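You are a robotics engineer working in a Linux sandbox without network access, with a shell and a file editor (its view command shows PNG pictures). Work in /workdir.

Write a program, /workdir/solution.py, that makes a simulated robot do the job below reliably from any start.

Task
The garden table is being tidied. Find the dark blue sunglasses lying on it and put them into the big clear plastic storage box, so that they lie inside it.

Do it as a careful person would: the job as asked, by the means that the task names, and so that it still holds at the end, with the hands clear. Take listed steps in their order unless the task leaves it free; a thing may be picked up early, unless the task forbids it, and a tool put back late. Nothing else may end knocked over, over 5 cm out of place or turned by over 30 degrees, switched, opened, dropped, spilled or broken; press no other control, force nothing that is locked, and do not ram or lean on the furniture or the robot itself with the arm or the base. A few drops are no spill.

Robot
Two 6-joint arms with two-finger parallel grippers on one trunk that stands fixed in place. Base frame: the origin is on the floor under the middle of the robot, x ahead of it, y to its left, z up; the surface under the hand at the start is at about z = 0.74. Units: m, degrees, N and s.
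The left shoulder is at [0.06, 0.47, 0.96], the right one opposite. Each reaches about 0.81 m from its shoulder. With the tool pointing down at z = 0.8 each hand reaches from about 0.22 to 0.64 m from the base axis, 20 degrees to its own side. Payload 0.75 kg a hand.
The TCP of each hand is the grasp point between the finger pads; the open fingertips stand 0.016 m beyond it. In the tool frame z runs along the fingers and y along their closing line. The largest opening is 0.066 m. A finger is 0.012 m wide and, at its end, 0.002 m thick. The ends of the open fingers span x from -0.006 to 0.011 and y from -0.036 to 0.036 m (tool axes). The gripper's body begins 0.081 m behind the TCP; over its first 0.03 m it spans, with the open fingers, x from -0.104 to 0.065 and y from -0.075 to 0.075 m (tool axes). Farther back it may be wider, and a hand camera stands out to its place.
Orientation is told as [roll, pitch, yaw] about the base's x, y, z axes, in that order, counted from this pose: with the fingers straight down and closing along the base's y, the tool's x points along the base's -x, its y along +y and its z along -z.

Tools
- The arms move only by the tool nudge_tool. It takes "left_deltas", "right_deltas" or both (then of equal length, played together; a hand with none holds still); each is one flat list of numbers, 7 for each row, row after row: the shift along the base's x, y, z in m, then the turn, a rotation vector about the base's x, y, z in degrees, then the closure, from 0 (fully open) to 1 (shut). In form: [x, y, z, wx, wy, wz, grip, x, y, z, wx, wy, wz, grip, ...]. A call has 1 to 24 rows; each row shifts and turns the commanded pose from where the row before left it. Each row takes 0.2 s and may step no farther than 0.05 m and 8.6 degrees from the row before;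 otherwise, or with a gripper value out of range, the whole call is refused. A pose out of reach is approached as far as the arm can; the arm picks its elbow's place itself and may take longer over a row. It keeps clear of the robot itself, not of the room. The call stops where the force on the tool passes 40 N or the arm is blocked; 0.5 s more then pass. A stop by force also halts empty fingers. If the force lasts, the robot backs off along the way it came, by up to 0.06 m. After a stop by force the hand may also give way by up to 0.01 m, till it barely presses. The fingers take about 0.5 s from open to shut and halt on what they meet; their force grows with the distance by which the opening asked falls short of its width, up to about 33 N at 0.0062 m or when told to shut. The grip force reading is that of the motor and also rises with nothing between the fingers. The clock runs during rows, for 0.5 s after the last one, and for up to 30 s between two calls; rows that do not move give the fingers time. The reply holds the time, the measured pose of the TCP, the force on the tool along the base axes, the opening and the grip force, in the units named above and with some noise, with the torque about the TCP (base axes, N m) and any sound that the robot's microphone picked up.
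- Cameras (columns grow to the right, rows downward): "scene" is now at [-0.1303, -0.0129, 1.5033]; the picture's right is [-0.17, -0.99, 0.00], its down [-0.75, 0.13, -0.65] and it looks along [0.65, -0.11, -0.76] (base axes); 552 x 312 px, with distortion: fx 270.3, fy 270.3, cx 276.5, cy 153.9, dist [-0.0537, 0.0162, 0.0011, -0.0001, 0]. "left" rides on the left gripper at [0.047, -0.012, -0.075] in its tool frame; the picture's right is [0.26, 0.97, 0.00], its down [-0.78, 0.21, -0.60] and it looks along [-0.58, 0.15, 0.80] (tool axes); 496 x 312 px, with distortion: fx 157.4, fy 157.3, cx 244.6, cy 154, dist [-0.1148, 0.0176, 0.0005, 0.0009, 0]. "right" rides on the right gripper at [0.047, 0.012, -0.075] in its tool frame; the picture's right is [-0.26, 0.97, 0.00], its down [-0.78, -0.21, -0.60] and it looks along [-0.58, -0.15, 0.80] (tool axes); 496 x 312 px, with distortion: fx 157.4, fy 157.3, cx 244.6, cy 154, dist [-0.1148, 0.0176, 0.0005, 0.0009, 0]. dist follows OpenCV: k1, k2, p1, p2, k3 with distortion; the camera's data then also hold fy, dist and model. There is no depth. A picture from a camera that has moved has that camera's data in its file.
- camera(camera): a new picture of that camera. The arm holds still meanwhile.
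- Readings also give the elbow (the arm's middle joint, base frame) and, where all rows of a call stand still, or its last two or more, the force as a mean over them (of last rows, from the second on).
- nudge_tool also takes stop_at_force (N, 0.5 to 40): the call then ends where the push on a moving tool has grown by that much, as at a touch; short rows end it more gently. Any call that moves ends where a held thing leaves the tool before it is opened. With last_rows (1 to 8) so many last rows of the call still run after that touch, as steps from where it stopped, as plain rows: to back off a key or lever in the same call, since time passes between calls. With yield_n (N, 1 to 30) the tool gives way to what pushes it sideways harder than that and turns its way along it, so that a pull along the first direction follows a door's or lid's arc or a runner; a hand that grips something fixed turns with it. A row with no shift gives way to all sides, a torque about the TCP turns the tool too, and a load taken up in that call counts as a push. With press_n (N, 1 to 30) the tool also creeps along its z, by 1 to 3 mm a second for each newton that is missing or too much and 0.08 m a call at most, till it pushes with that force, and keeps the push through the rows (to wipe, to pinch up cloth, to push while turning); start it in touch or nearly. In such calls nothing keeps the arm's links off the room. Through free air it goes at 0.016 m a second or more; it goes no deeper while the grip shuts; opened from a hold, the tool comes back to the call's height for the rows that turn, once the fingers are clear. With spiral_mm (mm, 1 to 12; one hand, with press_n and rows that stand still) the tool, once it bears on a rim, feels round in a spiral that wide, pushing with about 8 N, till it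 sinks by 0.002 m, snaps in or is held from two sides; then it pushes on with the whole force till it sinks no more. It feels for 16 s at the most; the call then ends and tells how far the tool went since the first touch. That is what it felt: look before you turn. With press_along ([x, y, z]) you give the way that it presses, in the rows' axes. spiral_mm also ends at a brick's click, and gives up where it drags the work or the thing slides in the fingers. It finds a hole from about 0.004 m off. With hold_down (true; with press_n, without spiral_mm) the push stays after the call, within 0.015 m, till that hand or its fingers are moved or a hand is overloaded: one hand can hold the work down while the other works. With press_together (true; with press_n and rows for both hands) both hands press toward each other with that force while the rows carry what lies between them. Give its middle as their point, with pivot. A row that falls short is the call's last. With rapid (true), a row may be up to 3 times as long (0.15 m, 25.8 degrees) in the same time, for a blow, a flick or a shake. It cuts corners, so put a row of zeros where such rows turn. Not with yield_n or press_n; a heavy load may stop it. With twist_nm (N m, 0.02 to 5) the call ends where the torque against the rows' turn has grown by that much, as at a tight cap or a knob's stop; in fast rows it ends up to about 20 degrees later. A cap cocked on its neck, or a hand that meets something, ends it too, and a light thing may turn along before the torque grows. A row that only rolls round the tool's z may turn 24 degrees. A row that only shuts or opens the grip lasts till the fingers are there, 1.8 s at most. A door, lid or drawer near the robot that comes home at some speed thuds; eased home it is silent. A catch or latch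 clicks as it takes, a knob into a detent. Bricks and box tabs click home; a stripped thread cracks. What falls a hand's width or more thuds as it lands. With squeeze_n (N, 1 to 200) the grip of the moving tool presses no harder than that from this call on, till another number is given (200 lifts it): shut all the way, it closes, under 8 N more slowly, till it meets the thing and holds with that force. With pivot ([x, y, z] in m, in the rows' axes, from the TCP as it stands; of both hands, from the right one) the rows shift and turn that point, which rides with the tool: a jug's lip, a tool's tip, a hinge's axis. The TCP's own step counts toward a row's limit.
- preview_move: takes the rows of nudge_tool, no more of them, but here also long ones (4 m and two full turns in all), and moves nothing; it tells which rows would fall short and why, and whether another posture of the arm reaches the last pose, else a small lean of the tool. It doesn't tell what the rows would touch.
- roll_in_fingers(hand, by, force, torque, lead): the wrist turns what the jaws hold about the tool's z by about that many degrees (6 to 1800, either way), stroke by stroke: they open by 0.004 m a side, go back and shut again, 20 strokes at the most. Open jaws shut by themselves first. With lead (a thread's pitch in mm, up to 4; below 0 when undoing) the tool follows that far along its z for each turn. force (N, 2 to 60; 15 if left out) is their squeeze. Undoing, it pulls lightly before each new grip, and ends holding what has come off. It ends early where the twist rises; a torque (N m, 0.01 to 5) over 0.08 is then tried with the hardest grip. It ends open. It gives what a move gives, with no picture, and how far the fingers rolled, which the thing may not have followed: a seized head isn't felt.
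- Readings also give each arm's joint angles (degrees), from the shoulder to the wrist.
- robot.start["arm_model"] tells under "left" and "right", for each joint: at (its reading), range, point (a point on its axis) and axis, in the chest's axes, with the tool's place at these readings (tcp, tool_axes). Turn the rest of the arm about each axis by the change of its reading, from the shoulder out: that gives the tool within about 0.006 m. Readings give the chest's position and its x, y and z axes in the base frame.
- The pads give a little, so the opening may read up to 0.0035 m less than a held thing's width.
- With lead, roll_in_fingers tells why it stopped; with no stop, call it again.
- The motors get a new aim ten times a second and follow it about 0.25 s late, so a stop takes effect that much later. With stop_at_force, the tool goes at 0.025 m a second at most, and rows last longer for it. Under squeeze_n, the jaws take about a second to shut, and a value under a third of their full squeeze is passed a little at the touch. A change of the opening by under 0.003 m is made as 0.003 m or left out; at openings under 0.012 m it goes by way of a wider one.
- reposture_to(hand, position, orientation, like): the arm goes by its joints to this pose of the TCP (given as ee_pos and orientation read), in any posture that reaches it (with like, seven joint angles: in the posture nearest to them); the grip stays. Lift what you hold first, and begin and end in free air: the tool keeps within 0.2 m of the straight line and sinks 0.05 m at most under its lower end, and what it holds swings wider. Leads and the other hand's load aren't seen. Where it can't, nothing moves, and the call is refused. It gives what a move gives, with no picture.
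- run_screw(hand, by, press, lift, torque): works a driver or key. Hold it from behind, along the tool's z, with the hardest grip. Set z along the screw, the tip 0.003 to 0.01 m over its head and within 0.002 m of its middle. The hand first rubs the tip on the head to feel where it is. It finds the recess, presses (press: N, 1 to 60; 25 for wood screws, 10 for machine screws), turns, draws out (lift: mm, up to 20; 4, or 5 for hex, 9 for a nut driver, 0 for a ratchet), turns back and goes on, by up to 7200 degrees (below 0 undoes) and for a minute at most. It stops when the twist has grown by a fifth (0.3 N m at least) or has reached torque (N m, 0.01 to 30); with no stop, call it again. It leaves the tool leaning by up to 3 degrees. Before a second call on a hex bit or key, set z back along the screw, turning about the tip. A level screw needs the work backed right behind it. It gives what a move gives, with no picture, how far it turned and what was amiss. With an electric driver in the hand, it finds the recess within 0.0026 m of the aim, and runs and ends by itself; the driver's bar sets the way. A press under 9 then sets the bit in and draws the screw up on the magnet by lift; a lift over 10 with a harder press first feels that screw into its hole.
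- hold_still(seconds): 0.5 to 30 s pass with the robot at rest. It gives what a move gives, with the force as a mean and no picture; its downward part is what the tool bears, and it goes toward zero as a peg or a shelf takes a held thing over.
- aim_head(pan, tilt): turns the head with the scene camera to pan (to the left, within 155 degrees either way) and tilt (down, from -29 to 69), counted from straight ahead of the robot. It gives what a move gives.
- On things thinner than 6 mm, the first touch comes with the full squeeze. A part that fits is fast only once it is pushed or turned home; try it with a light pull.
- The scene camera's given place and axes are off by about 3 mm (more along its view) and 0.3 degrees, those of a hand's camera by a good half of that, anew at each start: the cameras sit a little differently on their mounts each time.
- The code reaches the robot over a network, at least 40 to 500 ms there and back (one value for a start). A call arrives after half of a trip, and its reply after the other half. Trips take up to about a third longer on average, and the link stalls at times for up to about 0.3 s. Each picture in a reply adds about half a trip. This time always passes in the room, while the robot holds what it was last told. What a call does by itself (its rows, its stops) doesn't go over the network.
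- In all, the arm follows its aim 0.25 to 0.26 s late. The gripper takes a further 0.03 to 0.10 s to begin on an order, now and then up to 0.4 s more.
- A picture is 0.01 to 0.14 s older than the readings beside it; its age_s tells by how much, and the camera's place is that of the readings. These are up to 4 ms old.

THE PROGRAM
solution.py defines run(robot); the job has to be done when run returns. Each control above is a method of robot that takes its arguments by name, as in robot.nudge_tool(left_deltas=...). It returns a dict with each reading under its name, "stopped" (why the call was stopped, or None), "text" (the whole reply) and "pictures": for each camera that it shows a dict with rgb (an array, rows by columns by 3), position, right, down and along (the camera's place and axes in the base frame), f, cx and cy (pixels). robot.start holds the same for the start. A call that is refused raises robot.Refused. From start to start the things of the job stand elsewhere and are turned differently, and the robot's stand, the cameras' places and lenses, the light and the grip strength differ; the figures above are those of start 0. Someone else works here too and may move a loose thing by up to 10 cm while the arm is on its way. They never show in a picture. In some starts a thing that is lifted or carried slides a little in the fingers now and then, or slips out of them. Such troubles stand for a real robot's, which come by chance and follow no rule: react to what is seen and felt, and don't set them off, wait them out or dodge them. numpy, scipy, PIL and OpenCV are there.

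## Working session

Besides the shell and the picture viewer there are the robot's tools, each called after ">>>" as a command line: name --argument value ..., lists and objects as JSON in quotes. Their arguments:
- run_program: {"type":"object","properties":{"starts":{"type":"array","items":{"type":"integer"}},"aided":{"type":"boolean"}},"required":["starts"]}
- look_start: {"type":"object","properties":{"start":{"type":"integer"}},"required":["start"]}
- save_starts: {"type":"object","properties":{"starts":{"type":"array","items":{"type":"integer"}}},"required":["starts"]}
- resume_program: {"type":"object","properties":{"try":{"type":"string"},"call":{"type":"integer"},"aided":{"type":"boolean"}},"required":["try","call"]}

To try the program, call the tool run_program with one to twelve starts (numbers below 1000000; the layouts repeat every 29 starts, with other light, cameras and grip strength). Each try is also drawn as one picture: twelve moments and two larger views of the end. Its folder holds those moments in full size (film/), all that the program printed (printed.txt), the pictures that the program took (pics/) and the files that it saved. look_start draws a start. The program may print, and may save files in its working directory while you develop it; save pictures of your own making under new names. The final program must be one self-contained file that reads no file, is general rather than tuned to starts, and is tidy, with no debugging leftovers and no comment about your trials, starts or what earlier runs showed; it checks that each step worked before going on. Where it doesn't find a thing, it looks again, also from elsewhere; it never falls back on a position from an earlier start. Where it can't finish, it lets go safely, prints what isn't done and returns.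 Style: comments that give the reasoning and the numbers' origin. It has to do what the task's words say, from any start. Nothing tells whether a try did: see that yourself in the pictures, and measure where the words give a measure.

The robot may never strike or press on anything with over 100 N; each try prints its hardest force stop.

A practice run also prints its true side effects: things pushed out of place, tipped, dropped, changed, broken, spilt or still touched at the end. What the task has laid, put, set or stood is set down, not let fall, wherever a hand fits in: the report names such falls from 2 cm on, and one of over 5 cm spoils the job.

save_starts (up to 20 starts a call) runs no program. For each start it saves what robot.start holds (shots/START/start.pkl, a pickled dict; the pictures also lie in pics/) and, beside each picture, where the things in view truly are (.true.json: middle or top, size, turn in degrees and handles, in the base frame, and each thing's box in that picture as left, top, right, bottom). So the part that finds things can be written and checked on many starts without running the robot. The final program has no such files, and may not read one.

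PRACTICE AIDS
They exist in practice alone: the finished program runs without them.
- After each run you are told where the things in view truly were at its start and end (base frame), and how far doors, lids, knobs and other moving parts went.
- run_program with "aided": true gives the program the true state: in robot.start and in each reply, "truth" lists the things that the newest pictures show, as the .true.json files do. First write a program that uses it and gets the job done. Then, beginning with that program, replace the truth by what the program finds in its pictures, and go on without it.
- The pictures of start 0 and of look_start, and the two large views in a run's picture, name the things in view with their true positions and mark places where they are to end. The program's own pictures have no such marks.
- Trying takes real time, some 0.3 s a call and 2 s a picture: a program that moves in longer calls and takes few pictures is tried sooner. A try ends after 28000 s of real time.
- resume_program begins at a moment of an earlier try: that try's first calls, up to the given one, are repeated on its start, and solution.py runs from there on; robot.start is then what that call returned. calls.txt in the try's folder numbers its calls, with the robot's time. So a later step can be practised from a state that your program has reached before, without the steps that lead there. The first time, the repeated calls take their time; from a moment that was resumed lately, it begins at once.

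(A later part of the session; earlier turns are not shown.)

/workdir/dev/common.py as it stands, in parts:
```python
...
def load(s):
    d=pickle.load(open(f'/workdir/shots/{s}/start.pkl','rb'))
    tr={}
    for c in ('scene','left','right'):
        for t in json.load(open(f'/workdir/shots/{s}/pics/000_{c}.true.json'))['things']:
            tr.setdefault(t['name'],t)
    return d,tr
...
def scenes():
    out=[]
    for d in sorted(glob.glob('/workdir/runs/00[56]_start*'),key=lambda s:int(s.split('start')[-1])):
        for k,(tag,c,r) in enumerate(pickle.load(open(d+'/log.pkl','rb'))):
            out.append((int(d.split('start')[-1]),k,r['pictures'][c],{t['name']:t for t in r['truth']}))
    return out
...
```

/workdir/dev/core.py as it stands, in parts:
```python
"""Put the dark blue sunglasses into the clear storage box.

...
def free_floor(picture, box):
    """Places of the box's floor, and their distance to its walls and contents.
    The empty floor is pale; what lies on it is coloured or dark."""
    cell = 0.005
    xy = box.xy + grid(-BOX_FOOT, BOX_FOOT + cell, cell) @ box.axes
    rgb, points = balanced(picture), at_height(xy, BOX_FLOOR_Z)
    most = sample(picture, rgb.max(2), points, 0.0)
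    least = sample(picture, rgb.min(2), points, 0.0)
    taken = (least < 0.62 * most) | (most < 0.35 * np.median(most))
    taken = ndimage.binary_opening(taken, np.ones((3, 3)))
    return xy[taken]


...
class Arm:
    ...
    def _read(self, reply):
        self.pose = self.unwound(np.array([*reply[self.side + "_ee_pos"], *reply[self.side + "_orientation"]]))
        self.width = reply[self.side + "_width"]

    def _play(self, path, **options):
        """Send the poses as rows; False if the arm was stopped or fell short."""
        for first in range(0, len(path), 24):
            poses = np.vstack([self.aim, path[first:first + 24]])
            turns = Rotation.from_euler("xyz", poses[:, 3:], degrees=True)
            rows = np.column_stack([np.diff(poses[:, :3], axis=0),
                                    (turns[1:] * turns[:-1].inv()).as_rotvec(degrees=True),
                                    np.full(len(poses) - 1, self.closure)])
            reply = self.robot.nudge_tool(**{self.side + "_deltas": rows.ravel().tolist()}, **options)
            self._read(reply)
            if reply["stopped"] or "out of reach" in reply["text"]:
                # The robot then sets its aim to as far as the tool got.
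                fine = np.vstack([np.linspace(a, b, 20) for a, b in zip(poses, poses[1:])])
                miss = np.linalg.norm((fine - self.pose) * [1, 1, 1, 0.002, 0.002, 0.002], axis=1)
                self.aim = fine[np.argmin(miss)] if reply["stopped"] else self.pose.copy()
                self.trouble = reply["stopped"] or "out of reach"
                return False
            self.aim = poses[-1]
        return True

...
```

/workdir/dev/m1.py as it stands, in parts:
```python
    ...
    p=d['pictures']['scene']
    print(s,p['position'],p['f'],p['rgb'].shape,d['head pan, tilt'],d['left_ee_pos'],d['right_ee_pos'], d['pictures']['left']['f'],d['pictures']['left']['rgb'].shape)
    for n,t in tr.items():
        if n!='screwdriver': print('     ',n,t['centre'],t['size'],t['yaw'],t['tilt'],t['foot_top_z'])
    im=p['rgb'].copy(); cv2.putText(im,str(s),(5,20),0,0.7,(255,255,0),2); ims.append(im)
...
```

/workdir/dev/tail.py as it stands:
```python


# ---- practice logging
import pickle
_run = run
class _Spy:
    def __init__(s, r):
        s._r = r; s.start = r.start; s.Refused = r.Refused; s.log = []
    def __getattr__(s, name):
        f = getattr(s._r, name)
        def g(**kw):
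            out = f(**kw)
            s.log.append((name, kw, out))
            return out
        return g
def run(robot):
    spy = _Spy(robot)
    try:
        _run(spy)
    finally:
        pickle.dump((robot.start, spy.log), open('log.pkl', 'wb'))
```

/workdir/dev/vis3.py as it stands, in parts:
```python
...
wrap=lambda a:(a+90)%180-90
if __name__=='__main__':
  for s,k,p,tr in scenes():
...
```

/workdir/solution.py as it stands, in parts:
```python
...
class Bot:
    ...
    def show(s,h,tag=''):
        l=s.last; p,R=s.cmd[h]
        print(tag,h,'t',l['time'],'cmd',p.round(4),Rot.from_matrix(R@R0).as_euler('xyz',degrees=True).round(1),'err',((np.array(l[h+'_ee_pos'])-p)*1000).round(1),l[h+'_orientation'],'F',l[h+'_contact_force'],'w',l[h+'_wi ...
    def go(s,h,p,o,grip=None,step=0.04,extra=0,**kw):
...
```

View /workdir/view/a.png

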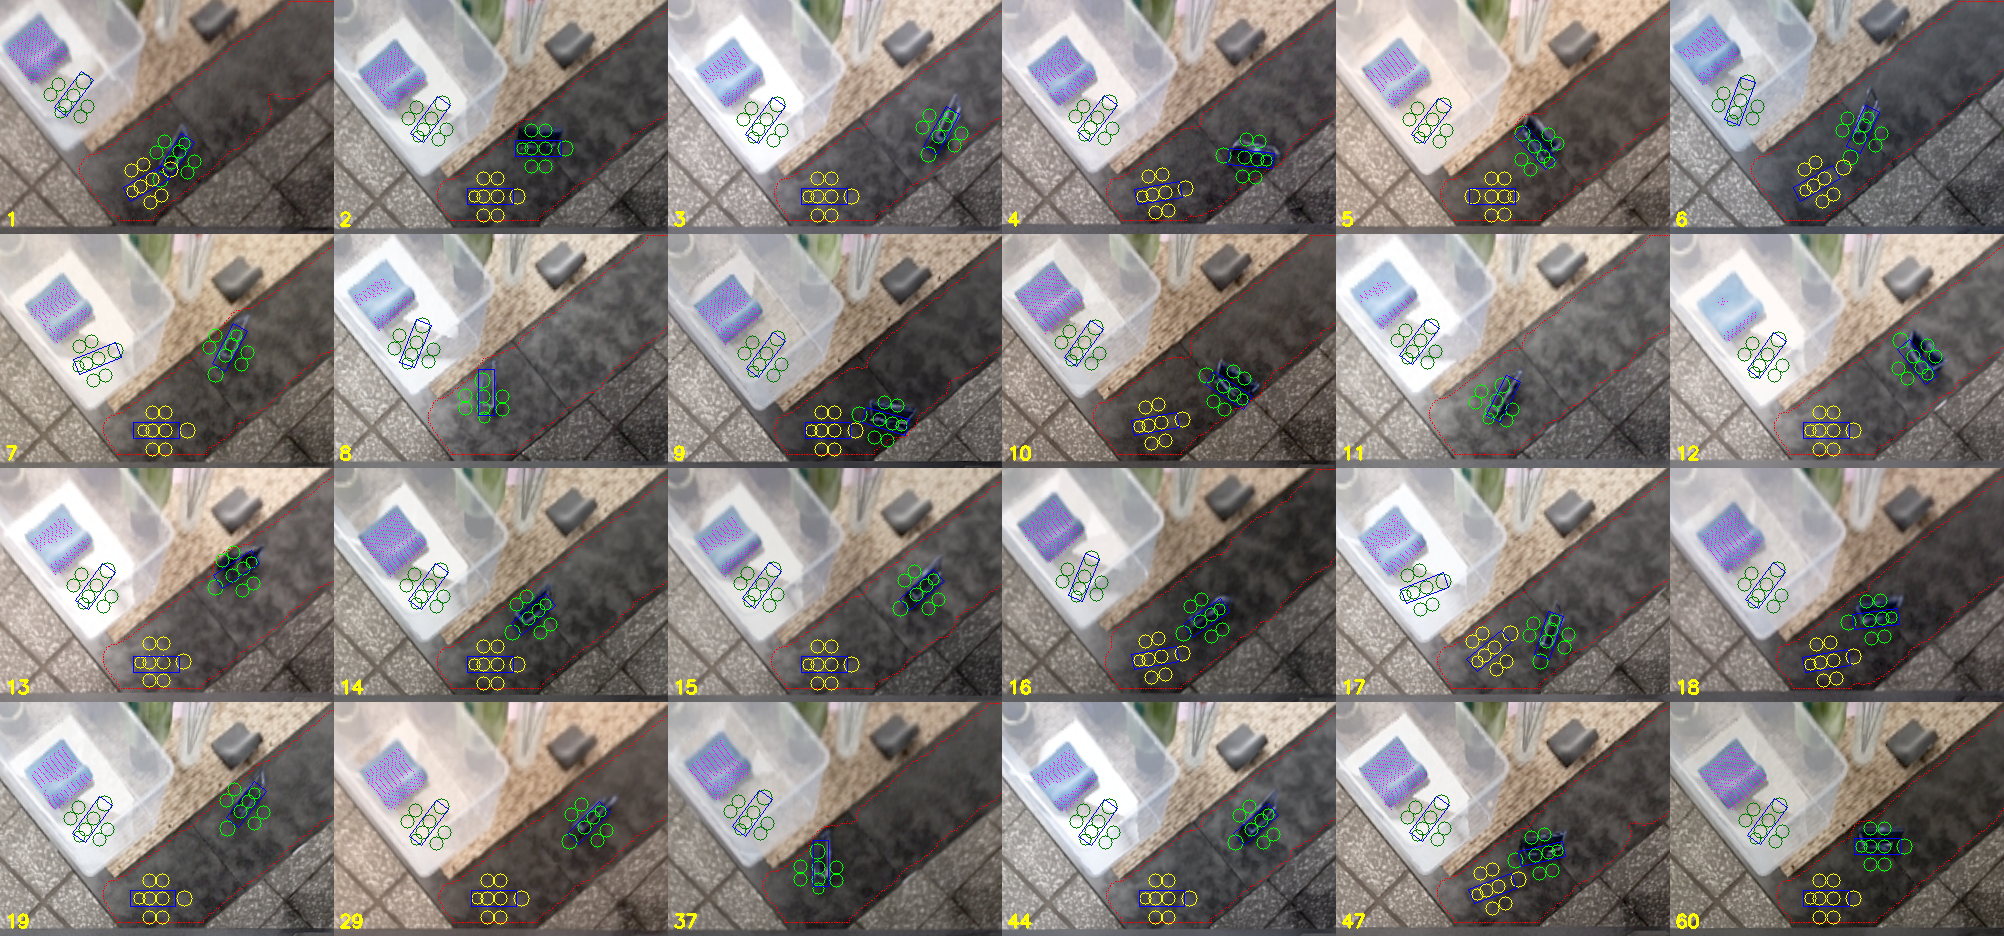

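```bash
cd /workdir; sed -i 's/least < 0.62 \* most/least < 0.75 * most/' dev/core.py; cat dev/core.py dev/tail.py > solution.py
cat > dev/rep.py <<'E'
import sys
from common import *
def rep(d,moves=True):
    start,log=pickle.load(open(d+'/log.pkl','rb'))
    for i,(n,kw,r) in enumerate(log,1):
        if n=='camera':
            g=[t for t in r.get('truth',[]) if t['name']=='sunglasses']
            print(i,'   cam',kw['camera'],*[(t['centre'],t['yaw'],t['tilt'],t['foot_top_z']) for t in g])
        elif n=='nudge_tool' and moves:
            h='left' if 'left_deltas' in kw else 'right'
            print(i,r['time'],h[0],len(kw[h+'_deltas'])//7,r[h+'_ee_pos'],r[h+'_orientation'],'F',r[h+'_contact_force'],'w',r[h+'_width'],r[h+'_grip_force'],(r['stopped'] or '')[:110],r['text'].split('head pan, tilt')[1].split('\n',1)[1:] if not r['stopped'] else '')
if __name__=='__main__': rep('/workdir/runs/'+sys.argv[1],len(sys.argv)<3)
E
```

```text
(no output)
```

>>> run_program --starts '[0,11]' --aided true

```text
start 0: the program ran to its end; ended at 130 s after 70 calls; force stops 0; side effects: none; picture: runs/007_start0/film.png
truly, at the start (base frame, m): sunglasses middle [0.546, -0.362, 0.76], turned -45.0 degrees; clear storage box middle [0.609, 0.159, 0.821], turned 129.0 degrees; screwdriver middle [0.714, -0.187, 0.867], turned 138.0 degrees; screwdriver middle [0.704, -0.158, 0.867], turned 135.0 degrees; screwdriver middle [0.745, -0.175, 0.867], turned 134.0 degrees; screwdriver middle [0.736, -0.145, 0.867], turned 137.0 degrees; rechargeable table lamp middle [0.721, -0.038, 0.983], turned 135.0 degrees; tall glass middle [0.725, -0.166, 0.821], turned 135.0 degrees
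truly, at the end (base frame, m): sunglasses middle [0.308, -0.169, 0.763], turned 102.0 degrees; clear storage box middle [0.609, 0.159, 0.821], turned 129.0 degrees
down [  0.5464  -0.3703   0.7703   0.7     -1.1    135.1   ] [  0.544   -0.3683   0.765    0.       0.     135.    ]
grip 0.039
set [ 3.095e-01 -7.250e-02  8.018e-01 -1.000e-01 -1.900e+00 -8.970e+01] [ 3.10e-01 -7.00e-02  7.65e-01  0.00e+00  0.00e+00 -9.00e+01]
down [  0.3136  -0.0815   0.7666  -1.3     -8.4    -72.6   ] [  0.3131  -0.0816   0.765    0.     -10.     -72.8973]
grip 0.0031
Setback: the fingers didn't shut on the sunglasses
down [  0.3104  -0.1781   0.8189   1.2      0.9    103.4   ] [  0.3106  -0.1778   0.765    0.       0.     103.7995]
Setback: a finger met something on the way down
Setback: the left arm was stopped: out of reach
Not done.

start 11: the program ran to its end; ended at 54 s after 29 calls; force stops 0; side effects: none; picture: runs/007_start11/film.png
truly, at the start (base frame, m): sunglasses middle [0.407, -0.096, 0.76], turned -30.0 degrees; clear storage box middle [0.644, 0.194, 0.821], turned 129.0 degrees
truly, at the end (base frame, m): sunglasses middle [0.597, 0.126, 0.77], turned -19.0 degrees; clear storage box middle [0.644, 0.195, 0.821], turned 129.0 degrees
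truly, parts that move: table lamp switch turns from 0 (shut) to 52 (open) degrees: -0 at the start, -0 to -0 on the way, -0 at the end
down [  0.4003  -0.0815   0.7631 -10.2    -18.9    -33.3   ] [  0.4019  -0.0858   0.7694 -10.     -20.     -33.1785]
grip 0.0427
set [  0.5876   0.1349   0.7707  -6.     -14.9    -21.    ] [  0.5885   0.1335   0.7772  -5.     -15.     -21.3984]
The sunglasses lie in the box.
```

```bash
cd /workdir/dev; python3 rep.py 007_start0 | cut -c1-260; python3 rep.py 007_start11 | cut -c1-260
```

```text
1 2.7 l 10 [0.2793, 0.4713, 1.057] [-0.9, 0.7, -0.1] F [12.1, 0.6, 6.7] w 0.0659 0.0  []
2 4.5 r 5 [0.2823, -0.4701, 1.0522] [0.1, 0.3, 0.0] F [11.2, 0.6, 6.5] w 0.0659 0.0  []
4    cam scene ([0.546, -0.362, 0.76], -45.0, 1, [0.739, 0.78])
5 11.9 r 19 [0.5356, -0.3599, 0.9999] [1.1, -1.4, 134.5] F [-22.9, -5.3, -7.6] w 0.0659 0.0  []
6 13.9 r 6 [0.536, -0.3567, 0.8807] [0.7, -1.1, 134.9] F [4.0, 0.1, 5.9] w 0.0659 0.0  []
7    cam right ([0.546, -0.362, 0.76], -45.0, 1, [0.739, 0.78])
8 16.4 r 6 [0.5443, -0.3665, 0.8219] [0.7, -1.1, 135.2] F [3.8, 1.5, 5.6] w 0.0659 0.0  []
9    cam right ([0.546, -0.362, 0.76], -45.0, 1, [0.739, 0.78])
10 17.8 r 1 [0.5445, -0.3695, 0.8203] [0.8, -1.1, 135.1] F [0.5, 0.8, 5.4] w 0.0659 0.0  []
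11 20.6 r 6 [0.5464, -0.3703, 0.7703] [0.7, -1.1, 135.1] F [2.4, 0.6, 6.0] w 0.0659 0.1  []
12    cam right ([0.546, -0.362, 0.76], -45.0, 1, [0.739, 0.78])
13 24.1 r 1 [0.545, -0.3706, 0.7685] [1.0, -1.4, 135.2] F [-0.5, -0.2, 4.0] w 0.039 7.9  []
14    cam right ([0.543, -0.365, 0.76], -46.0, 1, [0.739, 0.78])
15 26.1 r 4 [0.536, -0.3723, 0.8014] [3.3, -3.0, 135.1] F [-1.8, -0.5, -9.1] w 0.039 7.8  []
16 31.7 r 24 [0.3953, -0.1872, 0.8079] [-1.4, 0.8, -6.7] F [4.9, 2.8, -7.7] w 0.039 7.6  []
17 35.3 r 14 [0.3099, -0.0744, 0.8222] [0.0, -1.8, -89.6] F [-9.5, -14.7, 0.9] w 0.039 7.8  []
18 36.5 r 2 [0.3102, -0.0709, 0.806] [0.1, -1.6, -89.7] F [0.3, -1.4, 4.4] w 0.039 7.9  []
19 37.8 r 6 [0.3095, -0.0725, 0.8018] [-0.1, -1.9, -89.7] F [-3.6, -5.7, -1.8] w 0.039 7.7 stopped in row 2 (right hand): the force on the tool changed by as much as was asked; the commanded pose now l 
20    cam right ([0.305, -0.08, 0.794], 89.0, 3, [0.77, 0.818])
21 39.4 r 1 [0.3095, -0.0725, 0.8018] [-0.1, -1.9, -89.7] F [-2.5, -3.8, -1.0] w 0.0659 0.1  []
22 41.0 r 4 [0.3079, -0.0745, 0.829] [-0.8, -3.0, -89.7] F [-1.9, -0.5, -9.3] w 0.0659 0.1  []
23 42.4 r 3 [0.3084, -0.0736, 0.8855] [-0.7, -3.0, -89.8] F [-0.9, -1.0, -8.7] w 0.0659 0.0  []
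24    cam right ([0.318, -0.08, 0.763], 101.0, 90, [0.74, 0.787])
25 44.4 r 4 [0.3098, -0.0711, 0.9242] [-0.7, -3.1, -89.8] F [0.0, 0.5, -8.7] w 0.0659 0.1  []
26 45.6 r 2 [0.3111, -0.0686, 0.9656] [-0.7, -3.0, -89.9] F [0.5, 0.0, -8.0] w 0.0659 0.0  []
27 49.0 r 13 [0.2833, -0.4666, 1.0574] [0.7, 1.2, 0.0] F [7.4, 1.2, -0.4] w 0.0659 0.1  []
28    cam scene ([0.318, -0.08, 0.763], 101.0, 90, [0.74, 0.787])
29 53.8 l 13 [0.2925, -0.0233, 0.9995] [-1.1, -8.8, -77.1] F [-10.2, 22.4, -8.0] w 0.0659 0.0  []
30 55.8 l 6 [0.2984, -0.0484, 0.8773] [-0.9, -9.3, -77.5] F [2.7, -4.2, 5.0] w 0.0659 0.0  []
31    cam left ([0.318, -0.08, 0.763], 101.0, 90, [0.74, 0.787])
32 58.2 l 6 [0.3061, -0.0646, 0.8151] [-1.2, -8.8, -72.7] F [-11.8, 24.5, 1.0] w 0.0659 0.0  []
33    cam left ([0.318, -0.08, 0.763], 101.0, 90, [0.74, 0.787])
34 59.8 l 1 [0.3108, -0.075, 0.8145] [-1.2, -8.8, -72.8] F [-13.0, 26.3, 0.6] w 0.0659 0.0  []
35 63.1 l 6 [0.3136, -0.0815, 0.7666] [-1.3, -8.4, -72.6] F [-0.8, 1.1, -1.0] w 0.0659 0.0 stopped in row 6 (left hand): the force on the tool changed by as much as was asked; the commanded pose now li 
36    cam left ([0.318, -0.08, 0.763], 101.0, 90, [0.74, 0.787])
37 69.0 l 1 [0.313, -0.0793, 0.764] [-1.2, -8.0, -72.4] F [2.4, -2.8, -0.1] w 0.0031 11.3  []
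38    cam left ([0.319, -0.078, 0.764], 102.0, 88, [0.74, 0.788])
39 70.8 l 1 [0.3128, -0.0803, 0.7667] [-1.3, -8.0, -72.4] F [-6.2, 12.9, 0.3] w 0.0655 0.0  []
40 72.4 l 4 [0.3103, -0.0732, 0.7899] [-1.4, -7.3, -72.4] F [12.5, -27.7, -6.2] w 0.0655 0.1  []
41 74.3 l 5 [0.3035, -0.0532, 0.9587] [-1.6, -6.6, -72.7] F [-1.2, 2.2, -9.0] w 0.0655 0.0  []
42 77.9 l 14 [0.2784, 0.4709, 1.0548] [-0.8, 1.4, 0.0] F [4.0, -0.1, -5.5] w 0.0655 0.0  []
43    cam scene ([0.323, -0.078, 0.763], 102.0, 90, [0.74, 0.787])
44 82.6 l 13 [0.2922, -0.0202, 1.0015] [-1.1, -8.8, -76.7] F [-11.5, 21.9, -8.2] w 0.0655 0.0  []
45 84.6 l 6 [0.3016, -0.043, 0.8835] [-0.9, -9.2, -76.9] F [3.6, -4.7, 5.7] w 0.0655 0.0  []
46    cam left ([0.323, -0.078, 0.763], 102.0, 90, [0.74, 0.787])
47 87.1 l 6 [0.3094, -0.059, 0.8215] [-1.2, -8.3, -71.8] F [-10.7, 21.9, 2.3] w 0.0655 0.1  []
48    cam left ([0.308, -0.169, 0.763], 102.0, 90, [0.74, 0.787])
49 89.9 l 4 [0.3058, -0.0531, 0.8366] [-1.5, -6.7, -71.8] F [4.1, -9.1, -6.6] w 0.0655 0.0  []
50 91.5 l 4 [0.3043, -0.0387, 0.9579] [-1.6, -6.5, -71.8] F [-1.4, 3.3, -7.3] w 0.0655 0.0  []
51 94.9 l 13 [0.2801, 0.4691, 1.0579] [-0.9, 1.5, 0.1] F [0.6, 0.3, -8.1] w 0.0655 0.0  []
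52 98.7 r 15 [0.322, -0.1702, 1.0079] [1.5, 1.0, 105.8] F [-10.2, -11.0, -5.9] w 0.0659 0.0  []
53 100.7 r 6 [0.3228, -0.1695, 0.886] [1.0, 0.8, 106.2] F [2.4, 1.6, 6.1] w 0.0659 0.0  []
54    cam right ([0.308, -0.169, 0.763], 102.0, 90, [0.74, 0.787])
55 103.1 r 6 [0.3167, -0.1767, 0.8266] [0.9, 0.8, 103.0] F [3.0, 2.1, 6.6] w 0.0659 0.1  []
56    cam right ([0.308, -0.169, 0.763], 102.0, 90, [0.74, 0.787])
57 104.6 r 1 [0.311, -0.1789, 0.8223] [1.3, 1.1, 103.4] F [4.8, 4.0, 2.6] w 0.0659 0.1  []
58 106.0 r 6 [0.3104, -0.1781, 0.8189] [1.2, 0.9, 103.4] F [-1.1, 1.0, -3.5] w 0.0659 0.0 stopped in row 2 (right hand): the force on the tool changed by as much as was asked; the commanded pose now l 
59    cam right ([0.308, -0.169, 0.763], 102.0, 90, [0.74, 0.787])
60 108.0 r 4 [0.3088, -0.1799, 0.85] [2.2, 1.6, 103.5] F [-1.2, -1.2, -10.0] w 0.0659 0.0  []
61 109.6 r 4 [0.3127, -0.174, 0.9724] [2.2, 1.6, 103.4] F [0.8, -0.1, -8.7] w 0.0659 0.0  []
62 113.2 r 14 [0.2878, -0.462, 1.0558] [0.0, 1.2, 0.2] F [11.0, 1.8, 3.3] w 0.0659 0.0  []
63    cam scene ([0.308, -0.169, 0.763], 102.0, 90, [0.74, 0.787])
64 118.1 l 14 [0.2562, -0.0727, 0.9884] [3.9, -17.8, -77.3] F [-7.1, 22.9, -8.0] w 0.0655 0.1  []
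65 119.9 l 5 [0.2746, -0.114, 0.8705] [3.8, -17.4, -77.6] F [-9.5, 24.5, 0.5] w 0.0655 0.2  []
66    cam left ([0.308, -0.169, 0.763], 102.0, 90, [0.74, 0.787])
67 122.5 l 7 [0.2923, -0.1589, 0.8425] [4.1, -19.9, -79.1] F [-10.5, 31.0, 9.0] w 0.0655 0.0  []
68 124.2 l 4 [0.2846, -0.1386, 0.8335] [3.4, -15.9, -78.9] F [14.3, -36.9, -3.2] w 0.0655 0.0  []
69 126.1 l 3 [0.2729, -0.1085, 0.9154] [3.3, -15.0, -78.9] F [10.4, -30.4, 1.7] w 0.0655 0.0  []
70 129.9 l 15 [0.2772, 0.4717, 1.0119] [-0.2, 3.5, -0.5] F [-2.4, -0.3, -8.4] w 0.0655 0.1  []
1 2.5 l 9 [0.2813, 0.4695, 1.054] [-0.9, 0.7, -0.2] F [11.8, 0.0, 8.3] w 0.0659 0.2  []
2 5.8 r 11 [0.2808, -0.4694, 1.0552] [1.0, 0.4, 0.1] F [10.9, -0.1, 6.5] w 0.0659 0.1  []
4    cam scene ([0.407, -0.096, 0.76], -30.0, 1, [0.739, 0.78])
5 12.2 l 13 [0.3512, -0.0232, 0.9842] [-10.4, -19.4, -28.7] F [-10.7, 20.2, -6.8] w 0.0659 0.0  []
6 14.2 l 5 [0.3747, -0.0626, 0.8678] [-10.1, -19.0, -29.1] F [-13.2, 21.1, 1.2] w 0.0659 0.0  []
7    cam left ([0.407, -0.096, 0.76], -30.0, 1, [0.739, 0.78])
8 16.8 l 5 [0.385, -0.0663, 0.8178] [-10.5, -19.6, -33.1] F [-0.7, 1.4, 4.5] w 0.0659 0.1  []
9    cam left ([0.407, -0.096, 0.76], -30.0, 1, [0.739, 0.78])
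10 18.7 l 1 [0.3911, -0.0674, 0.813] [-10.4, -19.4, -33.2] F [-16.0, 22.6, 1.7] w 0.0659 0.0  []
11 22.0 l 6 [0.4003, -0.0815, 0.7631] [-10.2, -18.9, -33.3] F [13.9, -20.8, -2.9] w 0.0659 0.1 stopped in row 6 (left hand): the force on the tool changed by as much as was asked; the commanded pose now li 
12    cam left ([0.407, -0.096, 0.76], -30.0, 1, [0.739, 0.78])
13 25.3 l 1 [0.3995, -0.0805, 0.761] [-10.2, -18.8, -33.3] F [13.1, -20.7, -0.1] w 0.0427 7.5  []
14    cam left ([0.405, -0.097, 0.76], -33.0, 3, [0.738, 0.782])
15 28.3 l 3 [0.3922, -0.0685, 0.7893] [-9.8, -18.4, -33.5] F [16.3, -25.3, -7.1] w 0.0426 9.4  []
16 32.4 l 16 [0.5355, 0.1744, 1.0118] [-5.9, -15.0, -21.5] F [-22.2, 13.4, -9.5] w 0.0426 9.1  []
17    cam scene ([0.548, 0.168, 1.009], -18.0, 5, [0.983, 1.034])
18    cam left ([0.548, 0.168, 1.009], -18.0, 5, [0.983, 1.034])
19 36.1 l 7 [0.5652, 0.1546, 0.8852] [-6.0, -15.1, -20.9] F [-2.4, 1.5, 4.1] w 0.0426 8.8  []
20 38.0 l 5 [0.5753, 0.1446, 0.8178] [-5.9, -14.4, -20.9] F [-21.7, 14.9, 1.9] w 0.0426 8.9  []
21 41.5 l 6 [0.5876, 0.1349, 0.7707] [-6.0, -14.9, -21.0] F [20.7, -12.7, -1.0] w 0.0421 8.1 stopped in row 6 (left hand): the force on the tool changed by as much as was asked; the commanded pose now li 
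22    cam left ([0.597, 0.125, 0.77], -19.0, 1, [0.749, 0.79])
23 43.5 l 1 [0.5852, 0.1364, 0.768] [-5.7, -14.5, -21.2] F [28.4, -15.6, -2.0] w 0.0659 0.0  []
24 45.2 l 4 [0.5741, 0.1431, 0.795] [-5.5, -13.4, -21.3] F [24.8, -14.7, -6.8] w 0.0659 0.1  []
25 46.9 l 4 [0.5583, 0.1558, 0.8892] [-5.7, -13.5, -21.4] F [21.7, -14.5, -2.0] w 0.0659 0.1  []
26    cam left ([0.597, 0.126, 0.77], -19.0, 1, [0.749, 0.79])
27 49.5 l 4 [0.5486, 0.1634, 0.9248] [-5.6, -12.8, -21.5] F [5.0, -3.3, -6.5] w 0.0659 0.0  []
28 50.6 l 1 [0.5427, 0.1696, 0.96] [-5.6, -12.7, -21.5] F [-3.2, 2.1, -8.7] w 0.0659 0.1  []
29 53.8 l 11 [0.2833, 0.4689, 1.0623] [-1.2, -0.3, 0.0] F [10.4, -1.2, 5.0] w 0.0659 0.0  []
```

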